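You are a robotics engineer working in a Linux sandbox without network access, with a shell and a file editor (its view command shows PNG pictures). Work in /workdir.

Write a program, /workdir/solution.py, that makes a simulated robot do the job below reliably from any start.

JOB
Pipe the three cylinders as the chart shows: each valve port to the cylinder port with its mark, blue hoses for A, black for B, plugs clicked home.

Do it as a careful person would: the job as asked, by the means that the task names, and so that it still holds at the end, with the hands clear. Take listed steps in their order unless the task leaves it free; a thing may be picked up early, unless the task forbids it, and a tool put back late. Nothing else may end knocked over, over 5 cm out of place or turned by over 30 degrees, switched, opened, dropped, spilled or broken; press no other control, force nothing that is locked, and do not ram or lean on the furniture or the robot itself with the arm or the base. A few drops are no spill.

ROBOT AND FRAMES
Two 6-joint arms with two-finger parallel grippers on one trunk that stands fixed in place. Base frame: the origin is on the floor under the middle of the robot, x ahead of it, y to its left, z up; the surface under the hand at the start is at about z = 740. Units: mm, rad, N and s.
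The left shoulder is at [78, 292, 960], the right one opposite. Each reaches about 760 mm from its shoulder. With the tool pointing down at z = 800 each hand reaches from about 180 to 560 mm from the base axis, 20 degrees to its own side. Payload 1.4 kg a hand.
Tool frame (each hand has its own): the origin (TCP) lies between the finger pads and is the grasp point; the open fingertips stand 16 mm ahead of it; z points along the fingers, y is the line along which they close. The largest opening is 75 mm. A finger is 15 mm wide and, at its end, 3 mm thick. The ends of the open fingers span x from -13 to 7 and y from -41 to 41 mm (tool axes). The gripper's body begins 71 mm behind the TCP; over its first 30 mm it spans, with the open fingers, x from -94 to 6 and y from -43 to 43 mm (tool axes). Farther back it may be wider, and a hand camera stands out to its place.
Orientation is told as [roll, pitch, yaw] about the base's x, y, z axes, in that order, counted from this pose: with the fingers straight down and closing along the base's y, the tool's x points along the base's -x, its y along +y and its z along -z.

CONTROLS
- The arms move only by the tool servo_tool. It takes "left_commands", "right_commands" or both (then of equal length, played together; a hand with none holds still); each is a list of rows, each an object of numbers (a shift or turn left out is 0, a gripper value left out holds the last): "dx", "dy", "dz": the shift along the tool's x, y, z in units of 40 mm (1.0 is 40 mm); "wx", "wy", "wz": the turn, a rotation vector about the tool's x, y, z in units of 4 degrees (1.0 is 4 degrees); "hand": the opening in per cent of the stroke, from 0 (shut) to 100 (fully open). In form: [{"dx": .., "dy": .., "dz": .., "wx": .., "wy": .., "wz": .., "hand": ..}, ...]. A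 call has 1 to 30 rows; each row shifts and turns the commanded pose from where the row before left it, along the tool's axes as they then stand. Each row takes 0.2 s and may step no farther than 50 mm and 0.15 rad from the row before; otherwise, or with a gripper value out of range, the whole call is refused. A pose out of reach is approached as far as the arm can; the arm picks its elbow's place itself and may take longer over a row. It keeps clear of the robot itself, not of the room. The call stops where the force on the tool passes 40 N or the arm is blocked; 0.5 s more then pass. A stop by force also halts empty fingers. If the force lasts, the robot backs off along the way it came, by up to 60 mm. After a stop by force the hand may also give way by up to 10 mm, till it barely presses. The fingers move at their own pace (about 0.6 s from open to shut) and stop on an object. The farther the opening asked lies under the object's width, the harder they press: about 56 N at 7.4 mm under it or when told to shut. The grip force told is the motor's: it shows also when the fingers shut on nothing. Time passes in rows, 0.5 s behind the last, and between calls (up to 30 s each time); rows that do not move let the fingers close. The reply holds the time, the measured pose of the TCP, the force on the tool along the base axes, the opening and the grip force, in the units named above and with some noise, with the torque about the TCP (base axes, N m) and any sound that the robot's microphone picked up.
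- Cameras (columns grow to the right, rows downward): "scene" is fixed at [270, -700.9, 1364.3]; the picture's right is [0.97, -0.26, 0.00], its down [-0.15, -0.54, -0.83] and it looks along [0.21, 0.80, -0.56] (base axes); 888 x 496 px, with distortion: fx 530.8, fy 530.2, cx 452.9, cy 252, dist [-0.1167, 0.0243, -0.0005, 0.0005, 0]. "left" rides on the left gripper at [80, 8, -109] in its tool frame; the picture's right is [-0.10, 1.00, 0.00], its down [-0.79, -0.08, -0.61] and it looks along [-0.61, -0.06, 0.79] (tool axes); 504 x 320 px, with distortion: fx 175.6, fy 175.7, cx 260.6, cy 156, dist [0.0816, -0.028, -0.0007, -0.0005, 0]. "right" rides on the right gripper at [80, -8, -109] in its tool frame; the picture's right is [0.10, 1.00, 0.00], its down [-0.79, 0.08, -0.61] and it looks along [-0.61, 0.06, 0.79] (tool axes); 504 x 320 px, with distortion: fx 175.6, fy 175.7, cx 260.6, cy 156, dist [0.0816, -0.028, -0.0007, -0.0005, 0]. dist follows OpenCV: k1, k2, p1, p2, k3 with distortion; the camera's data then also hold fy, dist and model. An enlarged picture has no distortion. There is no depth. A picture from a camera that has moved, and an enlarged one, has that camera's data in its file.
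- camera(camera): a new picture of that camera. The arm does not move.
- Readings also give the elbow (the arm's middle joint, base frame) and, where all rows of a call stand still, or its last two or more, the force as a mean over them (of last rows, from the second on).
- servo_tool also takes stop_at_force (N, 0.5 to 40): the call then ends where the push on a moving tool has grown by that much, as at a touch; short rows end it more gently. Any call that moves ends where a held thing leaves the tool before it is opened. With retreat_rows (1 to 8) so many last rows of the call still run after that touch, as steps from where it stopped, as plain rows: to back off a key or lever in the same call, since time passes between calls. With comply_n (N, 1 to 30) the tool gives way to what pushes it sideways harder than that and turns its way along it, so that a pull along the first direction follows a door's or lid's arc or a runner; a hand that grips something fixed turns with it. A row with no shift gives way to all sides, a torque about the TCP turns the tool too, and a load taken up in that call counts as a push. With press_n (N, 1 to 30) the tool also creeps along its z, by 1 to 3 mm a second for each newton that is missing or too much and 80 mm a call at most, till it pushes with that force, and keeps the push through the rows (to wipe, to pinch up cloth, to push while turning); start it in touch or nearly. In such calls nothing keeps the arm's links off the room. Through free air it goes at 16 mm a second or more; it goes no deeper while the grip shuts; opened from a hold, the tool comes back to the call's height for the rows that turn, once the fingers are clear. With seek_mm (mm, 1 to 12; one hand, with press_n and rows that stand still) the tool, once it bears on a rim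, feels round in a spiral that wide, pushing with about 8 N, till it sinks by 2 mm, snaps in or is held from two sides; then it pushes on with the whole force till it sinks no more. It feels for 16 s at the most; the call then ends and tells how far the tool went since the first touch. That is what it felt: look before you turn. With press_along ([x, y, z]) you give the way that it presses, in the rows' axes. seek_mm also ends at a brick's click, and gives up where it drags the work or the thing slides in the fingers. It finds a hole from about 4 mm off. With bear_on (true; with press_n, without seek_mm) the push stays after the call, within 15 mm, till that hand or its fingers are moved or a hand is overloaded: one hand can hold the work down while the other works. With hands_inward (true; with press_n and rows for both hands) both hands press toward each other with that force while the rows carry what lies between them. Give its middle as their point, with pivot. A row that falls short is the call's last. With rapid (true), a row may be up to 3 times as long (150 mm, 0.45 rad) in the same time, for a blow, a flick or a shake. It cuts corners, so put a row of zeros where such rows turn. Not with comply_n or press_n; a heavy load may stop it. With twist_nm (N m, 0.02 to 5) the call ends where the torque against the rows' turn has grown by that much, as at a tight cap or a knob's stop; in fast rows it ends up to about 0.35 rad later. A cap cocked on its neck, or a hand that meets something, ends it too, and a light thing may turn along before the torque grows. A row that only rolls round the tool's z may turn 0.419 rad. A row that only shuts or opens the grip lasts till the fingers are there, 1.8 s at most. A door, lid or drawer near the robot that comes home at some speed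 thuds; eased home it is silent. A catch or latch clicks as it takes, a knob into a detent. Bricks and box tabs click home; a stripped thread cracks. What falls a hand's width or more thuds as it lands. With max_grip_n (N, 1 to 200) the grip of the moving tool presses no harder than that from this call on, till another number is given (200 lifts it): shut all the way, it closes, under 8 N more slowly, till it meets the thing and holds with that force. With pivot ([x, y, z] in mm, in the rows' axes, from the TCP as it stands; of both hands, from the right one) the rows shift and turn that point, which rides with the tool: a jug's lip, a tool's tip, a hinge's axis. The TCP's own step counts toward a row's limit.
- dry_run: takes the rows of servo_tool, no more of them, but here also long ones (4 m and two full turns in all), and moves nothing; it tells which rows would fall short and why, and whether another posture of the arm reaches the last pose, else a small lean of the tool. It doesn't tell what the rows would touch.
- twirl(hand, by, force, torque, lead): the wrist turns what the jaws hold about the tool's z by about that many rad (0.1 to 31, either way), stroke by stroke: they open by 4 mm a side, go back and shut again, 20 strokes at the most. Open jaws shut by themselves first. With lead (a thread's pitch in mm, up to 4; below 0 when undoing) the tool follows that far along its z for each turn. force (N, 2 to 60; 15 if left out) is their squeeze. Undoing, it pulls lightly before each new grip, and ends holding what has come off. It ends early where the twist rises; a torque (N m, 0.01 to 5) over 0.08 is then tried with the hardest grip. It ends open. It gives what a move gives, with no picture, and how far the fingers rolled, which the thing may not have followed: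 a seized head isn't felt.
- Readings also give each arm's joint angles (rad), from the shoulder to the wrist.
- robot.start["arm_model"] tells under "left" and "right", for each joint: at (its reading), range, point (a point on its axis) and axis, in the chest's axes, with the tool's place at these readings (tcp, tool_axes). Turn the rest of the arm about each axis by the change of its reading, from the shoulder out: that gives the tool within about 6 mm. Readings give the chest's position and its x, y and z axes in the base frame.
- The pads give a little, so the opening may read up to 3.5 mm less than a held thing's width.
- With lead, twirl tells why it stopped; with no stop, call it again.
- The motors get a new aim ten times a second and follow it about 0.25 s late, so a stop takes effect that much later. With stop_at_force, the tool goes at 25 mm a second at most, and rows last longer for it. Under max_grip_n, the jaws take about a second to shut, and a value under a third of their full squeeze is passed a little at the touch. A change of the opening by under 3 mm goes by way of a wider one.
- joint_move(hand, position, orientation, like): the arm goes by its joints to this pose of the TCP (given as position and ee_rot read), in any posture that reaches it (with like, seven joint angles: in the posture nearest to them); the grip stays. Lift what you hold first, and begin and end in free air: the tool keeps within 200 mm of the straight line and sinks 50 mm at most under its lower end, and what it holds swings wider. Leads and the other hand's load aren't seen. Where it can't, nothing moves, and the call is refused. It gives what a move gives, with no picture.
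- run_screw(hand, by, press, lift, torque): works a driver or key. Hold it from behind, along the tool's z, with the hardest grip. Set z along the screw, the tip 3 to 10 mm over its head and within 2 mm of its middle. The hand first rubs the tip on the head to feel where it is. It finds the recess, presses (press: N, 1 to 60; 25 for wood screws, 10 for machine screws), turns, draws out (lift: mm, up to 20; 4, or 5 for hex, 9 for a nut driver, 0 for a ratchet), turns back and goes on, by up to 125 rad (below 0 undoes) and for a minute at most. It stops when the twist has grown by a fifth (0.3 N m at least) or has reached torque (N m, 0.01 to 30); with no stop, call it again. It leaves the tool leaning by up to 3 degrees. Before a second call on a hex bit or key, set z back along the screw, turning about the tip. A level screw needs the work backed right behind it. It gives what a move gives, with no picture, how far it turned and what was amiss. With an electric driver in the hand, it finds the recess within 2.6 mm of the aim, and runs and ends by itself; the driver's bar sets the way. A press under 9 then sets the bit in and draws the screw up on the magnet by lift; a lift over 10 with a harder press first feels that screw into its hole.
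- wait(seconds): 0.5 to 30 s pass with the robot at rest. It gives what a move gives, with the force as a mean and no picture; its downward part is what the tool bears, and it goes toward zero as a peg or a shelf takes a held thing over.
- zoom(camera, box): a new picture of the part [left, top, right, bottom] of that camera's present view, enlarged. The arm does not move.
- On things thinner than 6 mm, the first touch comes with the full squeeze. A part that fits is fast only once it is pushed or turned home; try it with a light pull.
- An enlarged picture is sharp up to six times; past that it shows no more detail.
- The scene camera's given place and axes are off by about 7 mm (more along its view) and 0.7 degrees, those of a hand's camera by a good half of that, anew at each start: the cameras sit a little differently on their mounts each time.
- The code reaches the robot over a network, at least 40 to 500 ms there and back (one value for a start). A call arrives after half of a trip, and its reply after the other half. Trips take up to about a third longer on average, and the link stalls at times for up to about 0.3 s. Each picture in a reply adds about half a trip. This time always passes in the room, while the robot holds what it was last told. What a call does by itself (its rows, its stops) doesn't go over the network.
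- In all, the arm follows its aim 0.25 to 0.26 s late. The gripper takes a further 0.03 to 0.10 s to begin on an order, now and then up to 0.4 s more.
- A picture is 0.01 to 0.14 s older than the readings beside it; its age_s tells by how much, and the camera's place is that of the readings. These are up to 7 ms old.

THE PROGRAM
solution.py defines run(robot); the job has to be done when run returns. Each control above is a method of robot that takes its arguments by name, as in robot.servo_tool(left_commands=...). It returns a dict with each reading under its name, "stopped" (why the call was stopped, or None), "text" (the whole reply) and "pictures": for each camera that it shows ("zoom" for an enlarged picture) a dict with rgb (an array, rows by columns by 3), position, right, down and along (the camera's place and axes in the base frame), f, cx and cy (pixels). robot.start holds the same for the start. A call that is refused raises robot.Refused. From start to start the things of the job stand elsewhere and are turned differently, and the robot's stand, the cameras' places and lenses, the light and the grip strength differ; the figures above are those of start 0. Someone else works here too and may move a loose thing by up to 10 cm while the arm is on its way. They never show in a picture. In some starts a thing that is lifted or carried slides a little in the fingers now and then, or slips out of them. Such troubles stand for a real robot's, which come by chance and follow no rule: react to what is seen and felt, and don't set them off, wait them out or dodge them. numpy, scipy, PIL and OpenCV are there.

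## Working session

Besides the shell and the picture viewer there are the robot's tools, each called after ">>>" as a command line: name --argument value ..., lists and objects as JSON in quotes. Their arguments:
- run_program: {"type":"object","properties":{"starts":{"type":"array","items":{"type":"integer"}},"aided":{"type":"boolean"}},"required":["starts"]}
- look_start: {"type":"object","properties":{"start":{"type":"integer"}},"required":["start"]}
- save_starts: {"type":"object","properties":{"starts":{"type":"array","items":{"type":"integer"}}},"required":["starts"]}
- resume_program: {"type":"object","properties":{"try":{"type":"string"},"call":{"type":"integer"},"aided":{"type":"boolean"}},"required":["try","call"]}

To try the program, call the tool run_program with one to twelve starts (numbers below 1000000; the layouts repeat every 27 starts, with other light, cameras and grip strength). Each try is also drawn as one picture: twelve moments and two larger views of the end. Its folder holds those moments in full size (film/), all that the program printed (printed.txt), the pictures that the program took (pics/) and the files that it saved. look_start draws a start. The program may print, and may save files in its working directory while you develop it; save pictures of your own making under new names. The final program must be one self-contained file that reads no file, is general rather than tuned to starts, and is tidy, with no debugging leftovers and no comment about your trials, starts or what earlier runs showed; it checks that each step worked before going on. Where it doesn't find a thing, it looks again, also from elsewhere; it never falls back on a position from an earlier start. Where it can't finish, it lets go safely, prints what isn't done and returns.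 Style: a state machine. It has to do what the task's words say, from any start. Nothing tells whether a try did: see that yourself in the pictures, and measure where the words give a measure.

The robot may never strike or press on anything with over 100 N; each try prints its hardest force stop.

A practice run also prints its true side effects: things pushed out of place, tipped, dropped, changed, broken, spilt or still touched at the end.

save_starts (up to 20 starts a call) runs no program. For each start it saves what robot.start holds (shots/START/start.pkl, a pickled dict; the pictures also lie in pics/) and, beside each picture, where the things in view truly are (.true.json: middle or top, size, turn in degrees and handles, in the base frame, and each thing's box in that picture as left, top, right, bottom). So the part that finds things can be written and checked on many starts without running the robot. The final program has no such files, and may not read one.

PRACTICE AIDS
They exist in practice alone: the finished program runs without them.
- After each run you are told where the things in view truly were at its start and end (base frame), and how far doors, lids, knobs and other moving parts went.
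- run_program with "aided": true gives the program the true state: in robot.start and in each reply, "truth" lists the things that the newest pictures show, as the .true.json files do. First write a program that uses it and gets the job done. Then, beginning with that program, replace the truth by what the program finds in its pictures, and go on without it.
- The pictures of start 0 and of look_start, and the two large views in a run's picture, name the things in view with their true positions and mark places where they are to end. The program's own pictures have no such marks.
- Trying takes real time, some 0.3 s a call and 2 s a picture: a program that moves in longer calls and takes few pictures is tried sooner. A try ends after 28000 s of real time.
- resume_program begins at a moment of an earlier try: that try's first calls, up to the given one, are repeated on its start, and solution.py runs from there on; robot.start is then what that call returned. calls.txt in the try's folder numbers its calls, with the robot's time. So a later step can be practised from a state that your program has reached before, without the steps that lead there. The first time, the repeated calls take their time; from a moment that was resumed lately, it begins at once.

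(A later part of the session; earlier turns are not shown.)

```bash
cd /workdir/dev; cat src/a_geom.py src/b_arm.py
```

```text
"""Pipes three cylinders to a valve block with six push-in hoses.

Places are given in the rig's frame: its origin lies on the table under the middle of the
valve block's face, x runs into the ports, y to the left and z up. Lengths are in mm.
"""
from dataclasses import dataclass, replace
from functools import lru_cache
from itertools import combinations, takewhile

import cv2
import numpy as np
from scipy.ndimage import map_coordinates
from scipy.spatial.transform import Rotation

X, Y, Z = np.eye(3)
TOOL_DOWN = np.diag([-1.0, 1.0, -1.0])


# ---------------------------------------------------------------- geometry

def rotation(vector):
    return cv2.Rodrigues(np.asarray(vector, float))[0]


def rotation_vector(matrix):
    return cv2.Rodrigues(np.ascontiguousarray(matrix))[0].ravel()


def frame(place=(0, 0, 0), axes=np.eye(3)):
    pose = np.eye(4)
    pose[:3, :3], pose[:3, 3] = axes, place
    return pose


def level_frame(place, heading):
    return frame(place, rotation(Z * heading))


def inverse(pose):
    return frame(-pose[:3, 3] @ pose[:3, :3], pose[:3, :3].T)


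def carried(pose, points):
    return np.asarray(points, float) @ pose[:3, :3].T + pose[:3, 3]


def shifted(pose, shift):
    return frame(pose[:3, 3] + shift, pose[:3, :3])


def twist_frame(twist, centre):
    """The motion that turns by twist[3:] about centre and shifts by twist[:3]."""
    turn = rotation(twist[3:])
    return frame(centre - turn @ centre + twist[:3], turn)


def twist_between(start, end):
    return np.r_[end[:3, 3] - start[:3, 3], rotation_vector(end[:3, :3] @ start[:3, :3].T)]


def unrolled(pose, like):
    """The pose, rolled about its x axis until it lies as much like the other as it can."""
    relative = pose[:3, :3].T @ like[:3, :3]
    return pose @ frame(axes=rotation(X * np.arctan2(relative[2, 1], relative[1, 1])))


def spread(shift, degrees):
    """The covariance of a twist with these standard deviations."""
    return np.diag(np.r_[np.ones(3) * shift, np.ones(3) * np.radians(degrees)] ** 2)


def unit(vectors):
    return vectors / (np.linalg.norm(vectors, axis=-1, keepdims=True) + 1e-12)


def grid(*axes):
    return np.stack(np.meshgrid(*axes), -1).reshape(-1, len(axes))


def distances_along(points):
    return np.r_[0, np.cumsum(np.linalg.norm(np.diff(points, axis=0), axis=1))]


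def wrapped(angle):
    return (angle + np.pi) % (2 * np.pi) - np.pi


def tool_axes(heading, tilt):
    """Fingers down, then tilted forward, then turned to the heading."""
    return rotation(Z * heading) @ rotation(-Y * tilt) @ TOOL_DOWN


class Trouble(Exception):
    """A step that cannot be carried out as things stand."""


# ---------------------------------------------------------------- arms

JOINTS = [0, 1, 3, 4, 5, 6]
STIFFNESS = np.array([80.0, 80.0, 80.0, 10.0, 10.0, 10.0])
FRICTION_LAG = np.radians([0.45, 1.05, 0.9, 0.85, 0.6, 0.6])
MAX_DROOP = np.radians([2.5, 2.5, 2.5, 7, 7, 3])
MAX_SHORTFALL = 32.0
READY_POSTURE = np.array([0.0, 0.6, 1.6, 0.5, np.pi / 2, 0.0])
JOINT_MARGIN = np.array([[0.1, 0.1, 0.7, 0.1, 0.15, 0.07], [0.1, 0.1, 0.25, 0.1, 0.15, 0.07]])
STROKE = 75.0
OFFSETS, SAG, MOUNT = slice(4, 10), slice(10, 16), slice(16, 22)


class Chain:
    """An arm's kinematics in the base frame, as its readings tell them."""

    def __init__(self, model, chest):
        self.zero = np.array(model['at'])[JOINTS]
        self.low, self.high = np.array(model['range'])[JOINTS].T
        self.points = np.array(model['point'])[JOINTS] + chest
        self.axes = unit(np.array(model['axis'])[JOINTS])
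        axes = Rotation.from_matrix(np.array(model['tool_axes']).T).as_matrix()
        self.tool = frame(np.array(model['tcp']) + chest, axes)
        self.ready = self.forward(READY_POSTURE)
        self.start_levers = self.jacobian(self.zero)[1][:3]

    def forward(self, joints):
        """The tool's pose, with each joint's axis and a point on it."""
        turn, shift, axes, points = np.eye(3), np.zeros(3), [], []
        for axis, point, angle in zip(self.axes, self.points, joints - self.zero):
            axes.append(turn @ axis)
            points.append(turn @ point + shift)
            turn = turn @ rotation(axis * angle)
            shift = points[-1] - turn @ point
        return frame(shift, turn) @ self.tool, np.array(axes), np.array(points)

    def jacobian(self, joints, point=None):
        pose, axes, points = self.forward(joints)
        point = pose[:3, 3] if point is None else point
        return pose, np.vstack([np.cross(axes, point - points).T, axes.T])

    def weight_torques(self, joints):
        """Roughly the torque (N m) that the arm's weight puts on each joint."""
        pose, axes, points = self.forward(joints)
        centres = np.array([(points[1] + points[2]) / 2, (points[2] + points[3]) / 2,
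                            (points[3] + points[4]) / 2, points[4], carried(pose, [-44, 0, -100])])
        borne = np.triu(np.ones((6, 6)))[:, 1:] * [1.2, 1.0, 0.45, 0.4, 0.7]
        levers = borne @ centres - borne.sum(1)[:, None] * points
        return (np.cross(levers, -Z) * axes).sum(1) * 9.81e-3

    def seed(self, goal):
        """Joint angles that face the goal, as a start for the inverse kinematics."""
        pose, axes, points = self.ready
        wrist, ready_wrist = (carried(p, [0, 0, -170]) - points[0] for p in (goal, pose))
        swing = np.arctan2(wrist[1], wrist[0]) - np.arctan2(ready_wrist[1], ready_wrist[0])
        roll = np.arctan2(goal[1, 1], goal[0, 1]) - np.arctan2(pose[1, 1], pose[0, 1]) - swing
        joints = READY_POSTURE.copy()
        joints[0] += wrapped(swing) * np.sign(axes[0, 2])
        joints[5] += wrapped(roll) * np.sign(axes[5, 2])
        return joints

    def backward(self, goal, joints):
        """The joint angles near the given ones that reach the goal, or None."""
        scale = np.array([1, 1, 1, 200, 200, 200.0])
        for _ in range(30):
            pose, jacobian = self.jacobian(joints)
            error, jacobian = twist_between(pose, goal) * scale, jacobian * scale[:, None]
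            if np.linalg.norm(error) < 0.02:
                return joints
            step = np.linalg.solve(jacobian.T @ jacobian + 25 * np.eye(6), jacobian.T @ error)
            joints = joints + step * min(1.0, 0.4 / np.abs(step).max())
        return None

    def allows(self, joints, margin):
        return np.all(np.array([joints - self.low, self.high - joints]) > margin)


class Arm:
    """One arm: where it truly is, by the calibration, and moves that allow for its soft joints."""

    def __init__(self, robot, side):
        self.robot, self.side, self.calibration = robot, side, Calibration()
        self.sign = 1 if side == 'left' else -1
        self.correction, self.sounds, self.towing, self.hindrance = np.eye(4), '', False, None
        self.chain = Chain(robot.start['arm_model'][side], np.array(robot.start['chest position']))
        self.read(robot.start)
        self.aim, self.aim_known = self.reading, False
        self.lag, self.droop = FRICTION_LAG.copy(), np.zeros(6)
        self.mount = inverse(self.reading) @ camera_pose(robot.start['pictures'][side])

    def read(self, reply):
        axes = Rotation.from_euler('xyz', reply[self.side + '_ee_rot']).as_matrix() @ TOOL_DOWN
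        self.reading = frame(reply[self.side + '_position'], axes)
        self.angles = reply[self.side + '_joint angles']
        self.joints = self.joints_at(self.reading)
        self.opening = reply[self.side + '_finger_gap']
        self.sounds += str(reply.get('heard', ''))

    def joints_at(self, reading):
        told = np.array(self.angles)[JOINTS]
        joints = self.chain.backward(reading, told)
        return told if joints is None else joints

    def true_joints(self, joints):
        values = self.calibration.values
        return joints + values[OFFSETS] + values[SAG] * self.chain.weight_torques(joints)

    def rig(self):
        """The rig's pose in the frame of this arm's kinematics, corrected by the last look from nearby."""
        values = self.calibration.values
        return level_frame(values[:3] + self.chain.start_levers @ values[OFFSETS], values[3]) @ self.correction

    def pose(self, joints=None):
        """The tool's true pose in the rig's frame."""
        joints = self.joints if joints is None else joints
        return inverse(self.rig()) @ self.chain.forward(self.true_joints(joints))[0]

    def true_mount(self):
        return twist_frame(self.calibration.values[MOUNT], np.zeros(3)) @ self.mount

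    def camera(self, joints=None):
        return self.pose(joints) @ self.true_mount()

    def solve(self, pose, near=None, margin=JOINT_MARGIN):
        """The joint readings at which the tool truly has this pose, or None if out of reach."""
        goal = self.rig() @ pose
        true = self.chain.backward(goal, self.chain.seed(goal) if near is None else near)
        if true is None:
            return None
        joints = 2 * true - self.true_joints(true)
        joints = joints + true - self.true_joints(joints)
        return joints if self.chain.allows(joints, margin) else None

    def play(self, aims, opening=None):
        """Sends the motors through these joint angles. False if the robot stopped on the way."""
        rows = []
        for joints in aims:
            pose = self.chain.forward(np.clip(joints, self.chain.low + 0.01, self.chain.high - 0.01))[0]
            shift = pose[:3, 3] - self.aim[:3, 3]
            turn = rotation_vector(self.aim[:3, :3].T @ pose[:3, :3])
            count = int(max(np.linalg.norm(shift) / 48, np.linalg.norm(turn) / 0.145)) + 1
            for k in range(count):
                axes = self.aim[:3, :3] @ rotation(turn * k / count)
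                values = np.r_[shift @ axes / 40, np.degrees(turn) / 4] / count
                rows.append(dict(zip(('dx', 'dy', 'dz', 'wx', 'wy', 'wz'), values.tolist())))
            self.aim = pose
        if opening is not None:
            rows[0]['hand'] = 100 * opening / STROKE
        return self.send(rows)

    def send(self, rows):
        for first in range(0, len(rows), 30):
            reply = self.robot.servo_tool(**{self.side + '_commands': rows[first:first + 30]})
            self.read(reply)
            if reply['stopped'] or 'out of reach' in reply['text']:
                self.aim, self.aim_known, self.hindrance = self.reading, False, reply['stopped'] or 'out of reach'
                return False
        return True

    def take_up_aim(self):
        """In free air: makes the commanded pose a known one again, as after a stop."""
        if not self.aim_known:
            aim = self.reading
            turn = Rotation.from_matrix(aim[:3, :3] @ TOOL_DOWN).as_euler('xyz')
            self.read(self.robot.joint_move(hand=self.side, position=aim[:3, 3].tolist(),
                                            orientation=turn.tolist(), like=list(self.angles)))
            self.aim, self.aim_known = aim, True

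    def path(self, poses, step):
        """Joint angles along straight legs through the poses, slowing down at the end."""
        path = [self.joints]
        for goal in poses:
            first, last = path[-1], self.solve(goal, margin=0.03)
            if last is None:
                raise Trouble(f'a place is out of the {self.side} arm\'s reach')
            start = self.pose(first)
            twist = twist_between(start, goal)
            count = int(max(np.linalg.norm(twist[:3]) / step, np.linalg.norm(twist[3:]) / 0.12,
                            np.abs(last - first).max() / 0.14)) + 1
            shares = np.arange(1, count + 1) / count
            if goal is poses[-1] and np.linalg.norm(twist[:3]) / count > 10:
                shares = np.r_[shares[:-1], 1 - 0.45 / count, 1 - 0.15 / count, 1]
            leg = [first]
            for share in shares[:-1]:
                between = twist_frame(twist * share, start[:3, 3]) @ start
                leg.append(self.solve(between, leg[-1], margin=0.03))
                if leg[-1] is None:
                    break
            if leg[-1] is None or np.abs(leg[-1] - last).max() > 0.4:
                leg = [first] + [first + (last - first) * share for share in shares[:-1]]
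            path += leg[1:] + [last]

    def move(self, *poses, step=35.0, opening=None, learn=True):
        """Goes through the poses, each joint led by as much as friction holds it back. With a hose
        in tow it goes a short way at a time. False if the arm is held back, or stopped for more than trailing."""
        path = self.path(poses, min(step, 18) if self.towing else step)
        earlier = path[np.maximum(np.arange(1, len(path)) - 2, 0)]
        steps = np.diff(path, axis=0)
        ways = np.clip((steps + 0.3 * (path[1:] - earlier)) / np.radians(0.1), -1, 1)
        ways = np.vstack([0.8 * ways[0], ways, ways[-1]])
        path = np.vstack([path, path[-1]])
        for part in np.array_split(np.arange(len(path)), max(len(path) // 4, 1) if self.towing and step > 10 else 1):
            played = self.play(path[part] + self.droop + self.lag * ways[part], opening)
            if not played and 'blocked;' not in self.hindrance:
                return False
            if np.linalg.norm((self.pose() - self.pose(path[part[-1]]))[:3, 3]) > MAX_SHORTFALL:
                self.ease()
                self.hindrance = 'held back'
                return False
        if learn and self.aim_known:
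            way = ways[-1] * (np.abs(ways[-1]) == 1)
            miss = (path[-1] - self.joints) * np.abs(way)
            self.droop = np.clip(self.droop + 0.6 * miss, -MAX_DROOP, MAX_DROOP)
            self.lag = np.clip(self.lag + 0.17 * np.clip(miss, -0.015, 0.015) * way, 0.5 * FRICTION_LAG, 1.7 * FRICTION_LAG)
        return True

    def push(self, pose, direction, forces, opening=None):
        """Holds the pose while it pushes along the direction with each of the forces (N) in turn."""
        joints = self.solve(pose, self.joints, margin=0.0)
        if joints is None:
            raise Trouble(f'the {self.side} arm is at a joint limit')
        jacobian = self.chain.jacobian(joints)[1]
        torques = jacobian[:3].T @ (self.rig()[:3, :3] @ direction) / 1000
        ways = np.clip(np.linalg.solve(jacobian, np.r_[direction, 0, 0, 0]) / 5e-4, -1, 1)
        return self.play([joints + self.droop + self.lag * ways * np.sign(force) + torques * force / STIFFNESS
                          for force in forces], opening)

    def ease(self):
        """Lets the joints rest where they are."""
        self.droop = np.clip(self.droop, -FRICTION_LAG / 2, FRICTION_LAG / 2)
        self.play([self.joints + self.droop])

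    def set_fingers(self, opening):
        self.send([{'hand': 100 * opening / STROKE}, {'dx': 0.0}])
```

```bash
cd /workdir/dev; cat src/f_plan.py
```

```text
# ---------------------------------------------------------------- room to move, grasps and plans

TILT = np.radians(30)
ANY_TILT = (TILT, 0.1, -0.3)
FINGERTIP_DROP = 17.2
FINGERTIP_REACH = 16.0
HOVER = 90.0
HOSE_REACH = 385.0
HANGING = 520.0
TOWING = 110.0
TOWING_ARC = ((0, 425), (260, 425), (420, 320), (520, 170))
HANDOVER = 10.0
AWKWARD = 22.0
CYLINDER_FIRST = 20.0
UPPER_VALVES = (('valve', '2A'), ('valve', '2B'))
OPEN_TABLE = np.array([(-200, -480), (-85, 480)])
RIG_BOXES = [((0, -439, 0), (104, 439, 11)), ((0, -115, 0), (60, 115, 76)), ((20, -115, 0), (60, 115, 96)),
             ((0, 186, 0), (34, 440, 76)), ((0, -440, 0), (34, -186, 76)), ((50, -130, 0), (84, 130, 154))]
GRASP_ANGLES = [(0, 0), (12, 0), (24, 0), (0, 12), (12, 12), (-12, 12), (0, 22), (12, 22), (-12, 22), (24, 12)]


@lru_cache
def gripper_points(opening):
    """Points on the fingers, the body and the camera, in the tool's frame."""
    depths = np.linspace(-13, 71, 11)
    fronts = np.interp(depths, (-16, 4, 20, 33, 41, 46), (-2, -18, -33, -52, -74, -93))
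    widths = opening / 2 + np.interp(depths, (-14, 14, 30, 50, 70), (2, 7, 12, 20, 25))
    fingers = [grid(np.linspace(front, 7, 6), (-width, width), [-depth])
               for depth, front, width in zip(depths, fronts, widths)]
    return np.vstack([*fingers, grid(np.linspace(-94, 6, 8), np.linspace(-43, 43, 6), (-71, -101)),
                      grid(np.linspace(60, 105, 4), np.linspace(-30, 30, 5), (-100, -135))])


class Room:
    """What the gripper has to keep clear of: the rig, the plugs in it and the robot's own foot."""

    def __init__(self, plugged):
        sticking_out = [(mouth - [BOOT_END + HEX_END if port in plugged else 0, 9, 9], mouth + [FITTING, 9, 9])
                        for port, mouth in PORTS.items()]
        self.low, self.high = np.array(RIG_BOXES + sticking_out, float).transpose(1, 0, 2)

    def clearance(self, arm, pose, opening):
        points = carried(pose, gripper_points(round(opening)))
        outside = np.maximum(np.maximum(self.low - points[:, None], points[:, None] - self.high), 0)
        return np.sqrt((outside ** 2).sum(-1).min())

    @staticmethod
    def clear_of_foot(arm, pose):
        points = carried(arm.rig() @ pose, [(0, 0, -110), (80, 0, -109), (-94, 0, -85)])
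        ahead = points[:, 0] + np.minimum(np.abs(points[:, 1]), 300) / 15 > (241, 203, 190)
        off_shoulder = np.linalg.norm((points - arm.chain.points[0])[:, :2], axis=1) > 132
        return np.all(ahead & off_shoulder | (points[:, 2] > 895))

    def admits(self, arm, poses, opening, margin=3.5):
        """Whether the gripper has room in all these poses, and the arm reaches the first and the last."""
        return (all(self.clear_of_foot(arm, pose) and self.clearance(arm, pose, opening) > margin for pose in poses)
                and all(arm.solve(pose) is not None for pose in (poses[0], poses[-1])))


@dataclass(eq=False)
class Grasp:
    """A way to take a plug from the table: the tool swung off the plug's heading and leant sideways."""
    arm: Arm
    plug: Plug
    swing: float = 0.0
    lean: float = 0.0
    cost: float = 0.0
    tilt: float = TILT

    def opening(self):
        return 27 + 24 * abs(np.sin(self.swing)) - 8 * abs(self.lean)

    def rise(self, opening):
        """How far the TCP stands over the plug's axis when the lower fingertip touches the table."""
        return FINGERTIP_DROP + ((opening / 2 + 2) * abs(np.sin(self.lean)) - PLUG_HEIGHT) / np.cos(self.lean)

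    def behind(self):
        """How far the TCP stands behind the fingertips, seen from above."""
        return FINGERTIP_REACH * np.sin(self.tilt)

    def dip(self):
        """As much of the plug's dip as the tool follows."""
        return np.clip(self.plug.dip * np.cos(self.swing), -0.24, 0.16)

    def pose(self, height=0.0):
        axes = rotation(Z * (self.plug.heading + self.swing)) @ rotation(X * self.lean)
        dipped, behind = axes @ rotation(Y * self.dip()), self.behind() - 8 * abs(np.sin(self.swing)) - 6 * abs(self.lean)
        place = self.plug.pose()[:3, 3] + dipped @ [-behind, 0, self.rise(self.opening())] + height * axes[:, 2]
        return frame(place, dipped @ tool_axes(0, self.tilt))

    def held(self):
        """The plug's pose in the tool's frame, once the fingers have lined it up."""
        plug = level_frame((self.behind(), 0, -self.rise(16)), 0 if self.forward() else np.pi)
        return frame(axes=tool_axes(0, self.tilt).T @ rotation(-Y * self.dip())) @ plug @ frame(axes=rotation(Y * self.plug.dip))

    def forward(self):
        return np.cos(self.swing) > 0

    def at(self, spot):
        """The same hold on the plug, lying on that spot."""
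        return Grasp(self.arm, spot, 0 if self.forward() else np.pi, tilt=self.tilt)

    def carrying(self, piece):
        """The tool's pose with the piece of hose in this place, tilted as suits the room before the rig."""
        return replace(self, plug=piece, tilt=min(self.tilt + 0.6, TILT)).pose()

    def fits(self, room):
        return room.admits(self.arm, [self.pose(height) for height in (0, 20, 40, 65, HOVER)], self.opening())


def insertion(arm, port, held, room):
    """The plug's pose at home in the port, rolled as the arm needs it; None if the arm can't get there."""
    for roll in np.radians([0, -12, 12, -24, 24]):
        home = home_pose(port) @ frame(axes=rotation(X * roll))
        if room.admits(arm, [shifted(home, -X * gap) @ inverse(held) for gap in (-2, 20, 45)], 26, margin=1.0):
            return home
    return None


def open_ports(plugged):
    """The ports that may come next. A begun hose is finished first; the hoses of the upper
    cylinder come last and begin at the valve, as they hang in front of it."""
    left = [port for port in PORTS if port not in plugged]
    begun = [port for port in left if other_port(port) in plugged]
    return begun or [port for port in left if port[1][0] != '2'] or [port for port in left if port[0] == 'valve']


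def landing_spots(port):
    """Where the far plug of a hose that begins at this port may lie: towards its other port, so that
    the hose need not cross itself."""
    side = np.sign(PORTS[other_port(port)][1] - PORTS[port][1])
    return [Plug(colour_of(port), np.array([x, PORTS[port][1] + side * span]), side * np.pi / 2)
            for x, span in ((-105, 365), (-125, 330), (-130, 365), (-90, 330), (-160, 365), (-180, 365))]


def stretch(arm, place):
    """What it costs that the arm has to reach over to the other side."""
    return max(-arm.sign * (place[1] + arm.calibration.values[1]), 0) / 60


def doubling(plug, landing):
    """What it costs that the plug does not lie at the end of its hose which points to the landing."""
    return 4 * (1 - np.cos(plug.heading - landing.heading))


def hoisted(grasp, point, direction):
    """The tool's pose that holds the plug at this point, its stem as near to the direction as the arm can; or None."""
    way = point - carried(inverse(grasp.arm.rig()), grasp.arm.chain.points[0])
    options = []
    for swing, pitch in np.radians(grid(np.arange(-60, 61, 15), np.arange(10, 91, 15))):
        axes = rotation(Z * (np.arctan2(way[1], way[0]) + swing)) @ rotation(-Y * pitch)
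        options.append((np.linalg.norm(axes[:, 0] - unit(direction)) + 0.3 * abs(swing), axes))
    poses = (frame(point, axes) @ inverse(grasp.held()) for _, axes in sorted(options, key=lambda option: option[0])[:20])
    return next((pose for pose in poses if grasp.arm.solve(pose) is not None), None)


def hoisting(grasp, landing):
    """The tool's poses that draw a hose out until it hangs free beyond the landing, and those that set its far
    plug down and tow it there, the hose taut, since slack would push the plug away. None if one is out of reach."""
    start, top = np.r_[grasp.plug.place, 0], np.r_[landing.point(TOWING), 0]
    way = np.r_[landing.point(-1) - landing.place, 0]
    if np.cos(grasp.plug.heading - landing.heading) > 0.3:
        first = (start + top) / 2 - 40 * way + 190 * Z, 0.5 * Z - way
    else:
        first = np.clip(start, (-170, -480, 0), (-70, 480, 0)) + HANGING * Z, Z
    stops = [first, (top + HANGING * Z, Z)] + [(top + s * way + z * Z, s * way + z * Z) for s, z in TOWING_ARC]
    poses = list(takewhile(lambda pose: pose is not None, (hoisted(grasp, *stop) for stop in stops)))
    return (poses[:2], poses[2:]) if len(poses) == len(stops) else None


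def shelter(plug, port):
    """What it would cost to take the plug from under the loop that the hose of this port is going to make."""
    first, last = (carried(home_pose(end), -X * BOOT_END)[:2] for end in (port, other_port(port)))
    depth = np.sqrt(2 * (HOSE_LENGTH / np.pi) ** 2 - (last - first)[1] ** 2 / 4) + 5
    angles = np.linspace(0, np.pi, 60)[:, None]
    loop = (first + last) / 2 + np.cos(angles) * (last - first) / 2 - np.sin(angles) * depth * X[:2]
    room = np.linalg.norm(loop - plug.place, axis=1).min() - np.interp(plug.place[0], (-150, -60), (15, 55))
    return np.interp(room, (-5, 20), (AWKWARD, 0))


@dataclass
class Move:
    """What to take, and the port to put it into or else the spot to lay it down on. The first plug
    of a hose has a landing for the other one. With no port, it is the hose itself that is taken,
    and it goes to its spot by way of the landing, high up."""
    grasp: Grasp
    port: tuple
    spot: Plug = None
    landing: Plug = None
    cost: float = 0.0


class Planner:
    """Chooses the next move from one look at the table."""

    def __init__(self, arms, plugged, table, plugs, hoses, loops, misses):
        self.arms, self.plugged, self.table, self.plugs, self.misses = arms, plugged, table, plugs, misses
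        self.room, self.hoses, self.loops = Room(plugged), hoses, loops
        self.grasp, self.landings, self.takers, self.prospect, self.shelter = map(
            lru_cache(None), (self.grasp, self.landings, self.takers, self.prospect, shelter))
        self.hose_layer = np.maximum(table.layers['blue'], table.layers['black'])
        self.crowd = cv2.GaussianBlur(np.maximum(self.hose_layer, (1 - table.layers['table']) ** 4), (0, 0), 18)

    def crowding(self, place):
        """What it costs to leave a plug here, among other things or away from the open table."""
        return 70 * self.table.sample(self.crowd, place[None])[0] + np.linalg.norm(place - np.clip(place, *OPEN_TABLE)) / 5

    def clutter(self, plug):
        """What it costs that other plugs or hoses lie where the fingers come down, or would be pinched too."""
        axes = rotation(Z * plug.heading)[:2, :2]
        places = plug.place + patch(np.arange(-10, 9, 3), (-16, -14, -12, 12, 14, 16)) @ axes.T
        taken = self.table.sample(self.hose_layer, places, outside=1.0)
        for other in self.plugs:
            if np.linalg.norm(other.place - plug.place) > 5:
                taken = np.maximum(taken, other.distances(places) < 8)
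        foreign = [hose.route for hose in self.hoses if not hose.holds(plug)] + self.loops
        gaps = [np.linalg.norm(np.maximum(np.abs((route - plug.place) @ axes + [3, 0]) - [plug.SPAN, 0], 0), axis=1).min()
                for route in foreign]
        return 8 * np.sort(taken)[-4:].mean() + np.interp(min(gaps, default=99), (9, 15), (AWKWARD + 4, 0))

    def grasp(self, plug, arm, backward=False, tilts=(TILT,)):
        """The arm's best way to take the plug, or None. Only the first tilt suits the ports."""
        base = self.clutter(plug) + stretch(arm, plug.place)
        options = [Grasp(arm, plug, side * swing + np.pi * backward, side * lean,
                         base + 6 * abs(swing) + 18 * lean + 4 * (TILT - tilt), tilt)
                   for tilt in tilts[:1 if plug.place[0] > -130 else None]
                   for swing, lean in np.radians(GRASP_ANGLES[:None if tilt == TILT else 4]) for side in (1, -1)]
        for option in options:
            option.cost += sum(3 + 4 * (miss.arm is arm and (miss.swing, miss.lean) == (option.swing, option.lean))
                               for miss in self.misses if np.linalg.norm(miss.plug.place - plug.place) < 15)
        return next((o for o in sorted(options, key=lambda option: option.cost) if o.fits(self.room)), None)

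    def takers(self, port):
        """The arms that can put a plug into the port and, if it is a hose's first, lay the hose out before that."""
        middle = Plug(colour_of(port), np.array([-130, PORTS[port][1]]), 0)
        return [arm for arm in self.arms if insertion(arm, port, Grasp(arm, middle).held(), self.room) is not None and (
            other_port(port) in self.plugged or any(hoisting(Grasp(arm, middle), spot) for spot in landing_spots(port)[:2]))]

    def landings(self, port):
        """Spots for the far plug of a hose that begins at this port, each with its cost; the best first."""
        options, far_port = [], other_port(port)
        for rank, spot in enumerate(landing_spots(port)):
            grasps = (Grasp(arm, replace(spot, heading=spot.heading + turn)) for arm in self.arms for turn in (-0.2, 0.2))
            handy = sum(grasp.fits(self.room) and insertion(grasp.arm, far_port, grasp.held(), self.room) is not None
                        for grasp in grasps)
            alike = sum(likeness(spot, plug) for plug in self.plugs)
            crowding = np.mean([self.crowding(spot.point(along)) for along in (0, -30, -60)])
            options.append((crowding + 4 * max(2 - handy, 0) + 5 * alike + rank / 2, spot))
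        return sorted(options, key=lambda option: option[0])

    def onward(self, spot, port):
        """Roughly what it costs to take a plug from this spot to the port."""
        first = other_port(port) not in self.plugged
        reach = min((stretch(arm, spot.place) for arm in self.takers(port)), default=0)
        return reach + first * doubling(spot, landing_spots(port)[0])

    def spots(self, plug, port, later):
        """Clear spots, the best first: those from which an arm could take the plug straight to the port,
        or, if it is to be taken later, those that no loop is going to cover."""
        anchor = home_pose(other_port(port))[:2, 3] if other_port(port) in self.plugged else None
        options = []
        for place in grid((-110.0, -135, -160, -185), np.arange(-360, 361, 30)):
            spots = [Plug(plug.colour, place, heading) for heading in np.radians([0, -35, 35, -70, 70, -100, 100])]
            detour, backing = np.linalg.norm(place - plug.place), (plug.place - place) @ (plug.point(1) - plug.place)
            if (detour > 30 and (anchor is None or np.linalg.norm(place - anchor) < HOSE_REACH)
                    and not (later and any(shelter(spots[0], end) for end in PORTS if end[1] != port[1]))):
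                cost = self.crowding(place) + (detour + later * max(backing, 0)) / 80 + abs(place[1] - PORTS[port][1]) / 200
                options += [(cost + abs(spot.heading) / 2 + abs(wrapped(spot.heading - plug.heading))
                             + self.onward(spot, port) / 4, spot) for spot in spots]
        return (spot for _, spot in sorted(options, key=lambda option: option[0])[:250]
                if later or any(Grasp(arm, spot).fits(self.room) for arm in self.takers(port)))

    def handover(self, plug, port, grasps=None, later=False):
        """A move that lays the plug down where an arm can take it on to the port, or None."""
        grasps = grasps or [self.grasp(plug, arm, backward, ANY_TILT) for backward in (False, True) for arm in self.arms]
        grasps = sorted(filter(None, grasps), key=lambda grasp: grasp.cost + 5 * (not grasp.forward()))
        for spot in self.spots(plug, port, later) if grasps else ():
            for grasp in grasps:
                if grasp.at(spot).fits(self.room):
                    return Move(grasp, port, spot, cost=HANDOVER + grasp.cost + self.onward(spot, port))
        return None

    def precaution(self, move):
        """A move that lays a plug aside if, once this move's loop is made, its hose would have none free; or None."""
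        moves = []
        for hose in self.hoses:
            plugs = list(filter(None, hose.ends))
            if hose.is_loose() and not hose.holds(move.grasp.plug) and all(
                    any(shelter(plug, port) > AWKWARD / 2 for port in (*self.plugged, move.port)) for plug in plugs):
                last = next(port for port in UPPER_VALVES if colour_of(port) == plugs[0].colour)
                moves += [self.handover(plug, last, later=True) for plug in plugs]
        return min((move for move in moves if move and move.grasp.cost < AWKWARD), key=lambda move: move.cost, default=None)

    def direct(self, plug, port):
        """The best move that takes the plug straight to the port, or None."""
        for grasp in sorted(filter(None, (self.grasp(plug, arm) for arm in self.takers(port))), key=lambda g: g.cost):
            if other_port(port) in self.plugged:
                return Move(grasp, port, cost=grasp.cost)
            for cost, spot in self.landings(port):
                if hoisting(grasp, spot) is not None:
                    cost += grasp.cost + doubling(plug, spot) - self.landings(port)[0][0]
                    return Move(grasp, port, landing=spot, cost=cost)
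        return None

    def prospect(self, hoses, plugged):
        """The least that the loops are going to hinder in taking these loose hoses, in the best order."""
        costs = []
        for port in [port for port in open_ports(plugged) if port[0] == 'valve']:
            for hose in [hose for hose in hoses if hose.ends[0].colour == colour_of(port)]:
                first = min(max((self.shelter(plug, end) for end in plugged), default=0) + doubling(plug, landing_spots(port)[0])
                            for plug in filter(None, hose.ends))
                costs.append(first + self.prospect(hoses - {hose}, plugged | {port, other_port(port)}))
        return min(costs, default=0)

    def outlook(self, hose, port):
        """What it costs, beyond the move itself, to begin this hose at this port: for the loose hoses that lie
        on top of it, and for those that its loop is going to cover."""
        own, burden = self.table.sample(colour_of(port), hose.route), 0
        others = [other for other in self.hoses if not other.holds(hose.ends[0])]
        for other in others:
            crossing = np.linalg.norm(hose.route[:, None] - other.route, axis=2).min(1) < 3.5
            burden += (own[crossing] < 0.35).any()
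        plugged = frozenset(end for begun in (*self.plugged, port) for end in (begun, other_port(begun)))
        later = self.prospect(frozenset(other for other in others if other.is_loose()), plugged)
        return (self.landings(port)[0][0] + 14 * burden + later - hose.route[:, 0].mean() / 40
                + CYLINDER_FIRST * (port[0] == 'cylinder'))

    def lifts(self, piece, tail, end, anchor, leash):
        """Ways to lift a piece of hose and set it down pointing away from the anchor, each with its cost: the
        tail beyond the piece is to bring its plug from that end to a clear place, the piece staying on its leash."""
        high = min(tail + 15, anchor[2] + 0.9 * leash)
        low = min(0.6 * tail + 10, high)
        for place in grid((-50, -80, -120, -160), anchor[1] + np.arange(-400, 401, 25)):
            span, way = np.linalg.norm(place - anchor[:2]), unit(place - anchor[:2])
            rest, heading = place + 0.85 * tail * way, np.arctan2(way[1], way[0])
            turn = abs(wrapped(heading - piece.heading))
            if (0.6 * leash < np.hypot(span, low - anchor[2]) < leash and turn < 2 and rest[0] > self.table.front + 40
                    and np.linalg.norm(rest - end) > 50):
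                top = anchor[:2] + way * min(span, np.sqrt(leash ** 2 - (high - anchor[2]) ** 2))
                cost = self.crowding(rest) + np.linalg.norm(place - piece.place) / 60 + turn + (tail / 70) ** 2
                yield cost, piece, Piece(piece.colour, top, heading, height=high), Piece(piece.colour, place, heading, height=low)

    def drag(self, hose):
        """A move that takes the hose itself and lifts its far end out into the open, or None."""
        (near, far), route, options, best = hose.ends, hose.route, [], None
        if hose.is_loose():
            colour, anchor, slack = near.colour, np.r_[route[0], 0], 100
        else:
            colour, anchor, slack = colour_of(near), carried(home_pose(near), -X * BOOT_END), -50
        for k in range(24, len(route) - 3):
            way, length = route[k + 2] - route[k - 2], k * TRACE_STEP
            piece = Piece(colour, route[k], np.arctan2(way[1], way[0]))
            if (route[k, 0] > self.table.front + 15 and self.table.sample(colour, route[k - 2:k + 3]).mean() > 0.15
                    and self.clutter(piece) < AWKWARD / 2 and all(plug.distances(route[k:k + 1]) > 20 for plug in self.plugs)):
                tail, end = max(HOSE_LENGTH - length, 15) + BOOT_END, route[-1] if far is None else far.place
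                options += sorted(self.lifts(piece, tail, end, anchor, length + slack), key=lambda option: option[0])[:8]
        for cost, piece, top, down in sorted(options, key=lambda option: option[0]):
            for grasp in (self.grasp(piece, arm, backward, ANY_TILT) for arm in self.arms for backward in (False, True)
                          if best is None or cost + self.clutter(piece) < best.cost):
                if grasp and (best is None or cost + grasp.cost < best.cost) and self.room.admits(
                        grasp.arm, [grasp.carrying(spot) for spot in (top, down)], 26):
                    best = Move(grasp, None, down, top, cost + grasp.cost)
        return best

    def choose(self, may_drag):
        """The cheapest move, or None if there is none."""
        hoses, ports = self.hoses + [hose.reversed() for hose in self.hoses], open_ports(self.plugged)
        begun = [hose for hose in hoses if hose.ends[0] in [other_port(port) for port in ports]]
        loose = [(hose, port) for hose in hoses if hose.is_loose() and hose.ends[0] is not None for port in ports
                 if hose.ends[0].colour == colour_of(port) and other_port(port) not in self.plugged and self.takers(port)]
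        wishes = [(0, hose.ends[1], other_port(hose.ends[0])) for hose in begun if hose.ends[1] is not None]
        wishes += [(self.outlook(hose, port), hose.ends[0], port) for hose, port in loose]
        best = Move(None, None, cost=np.inf)
        for manner, least in ((self.direct, 0), (self.handover, HANDOVER)):
            for cost, plug, port in sorted(wishes, key=lambda wish: wish[0]):
                move = manner(plug, port) if cost + least + self.clutter(plug) < best.cost else None
                if move is not None:
                    move.cost += cost + 2 * AWKWARD * (move.grasp.cost > AWKWARD)
                    best = min(best, move, key=lambda move: move.cost)
        if may_drag if best.grasp is None else best.grasp.cost > AWKWARD and (self.misses or not begun):
            drags = filter(None, map(self.drag, begun or {hose for hose, _ in loose}))
            best = min(drags, key=lambda move: move.cost, default=best)
        if best.port and best.landing and len(self.misses) < 4:
            return self.precaution(best) or best
        return best if best.grasp else None
```

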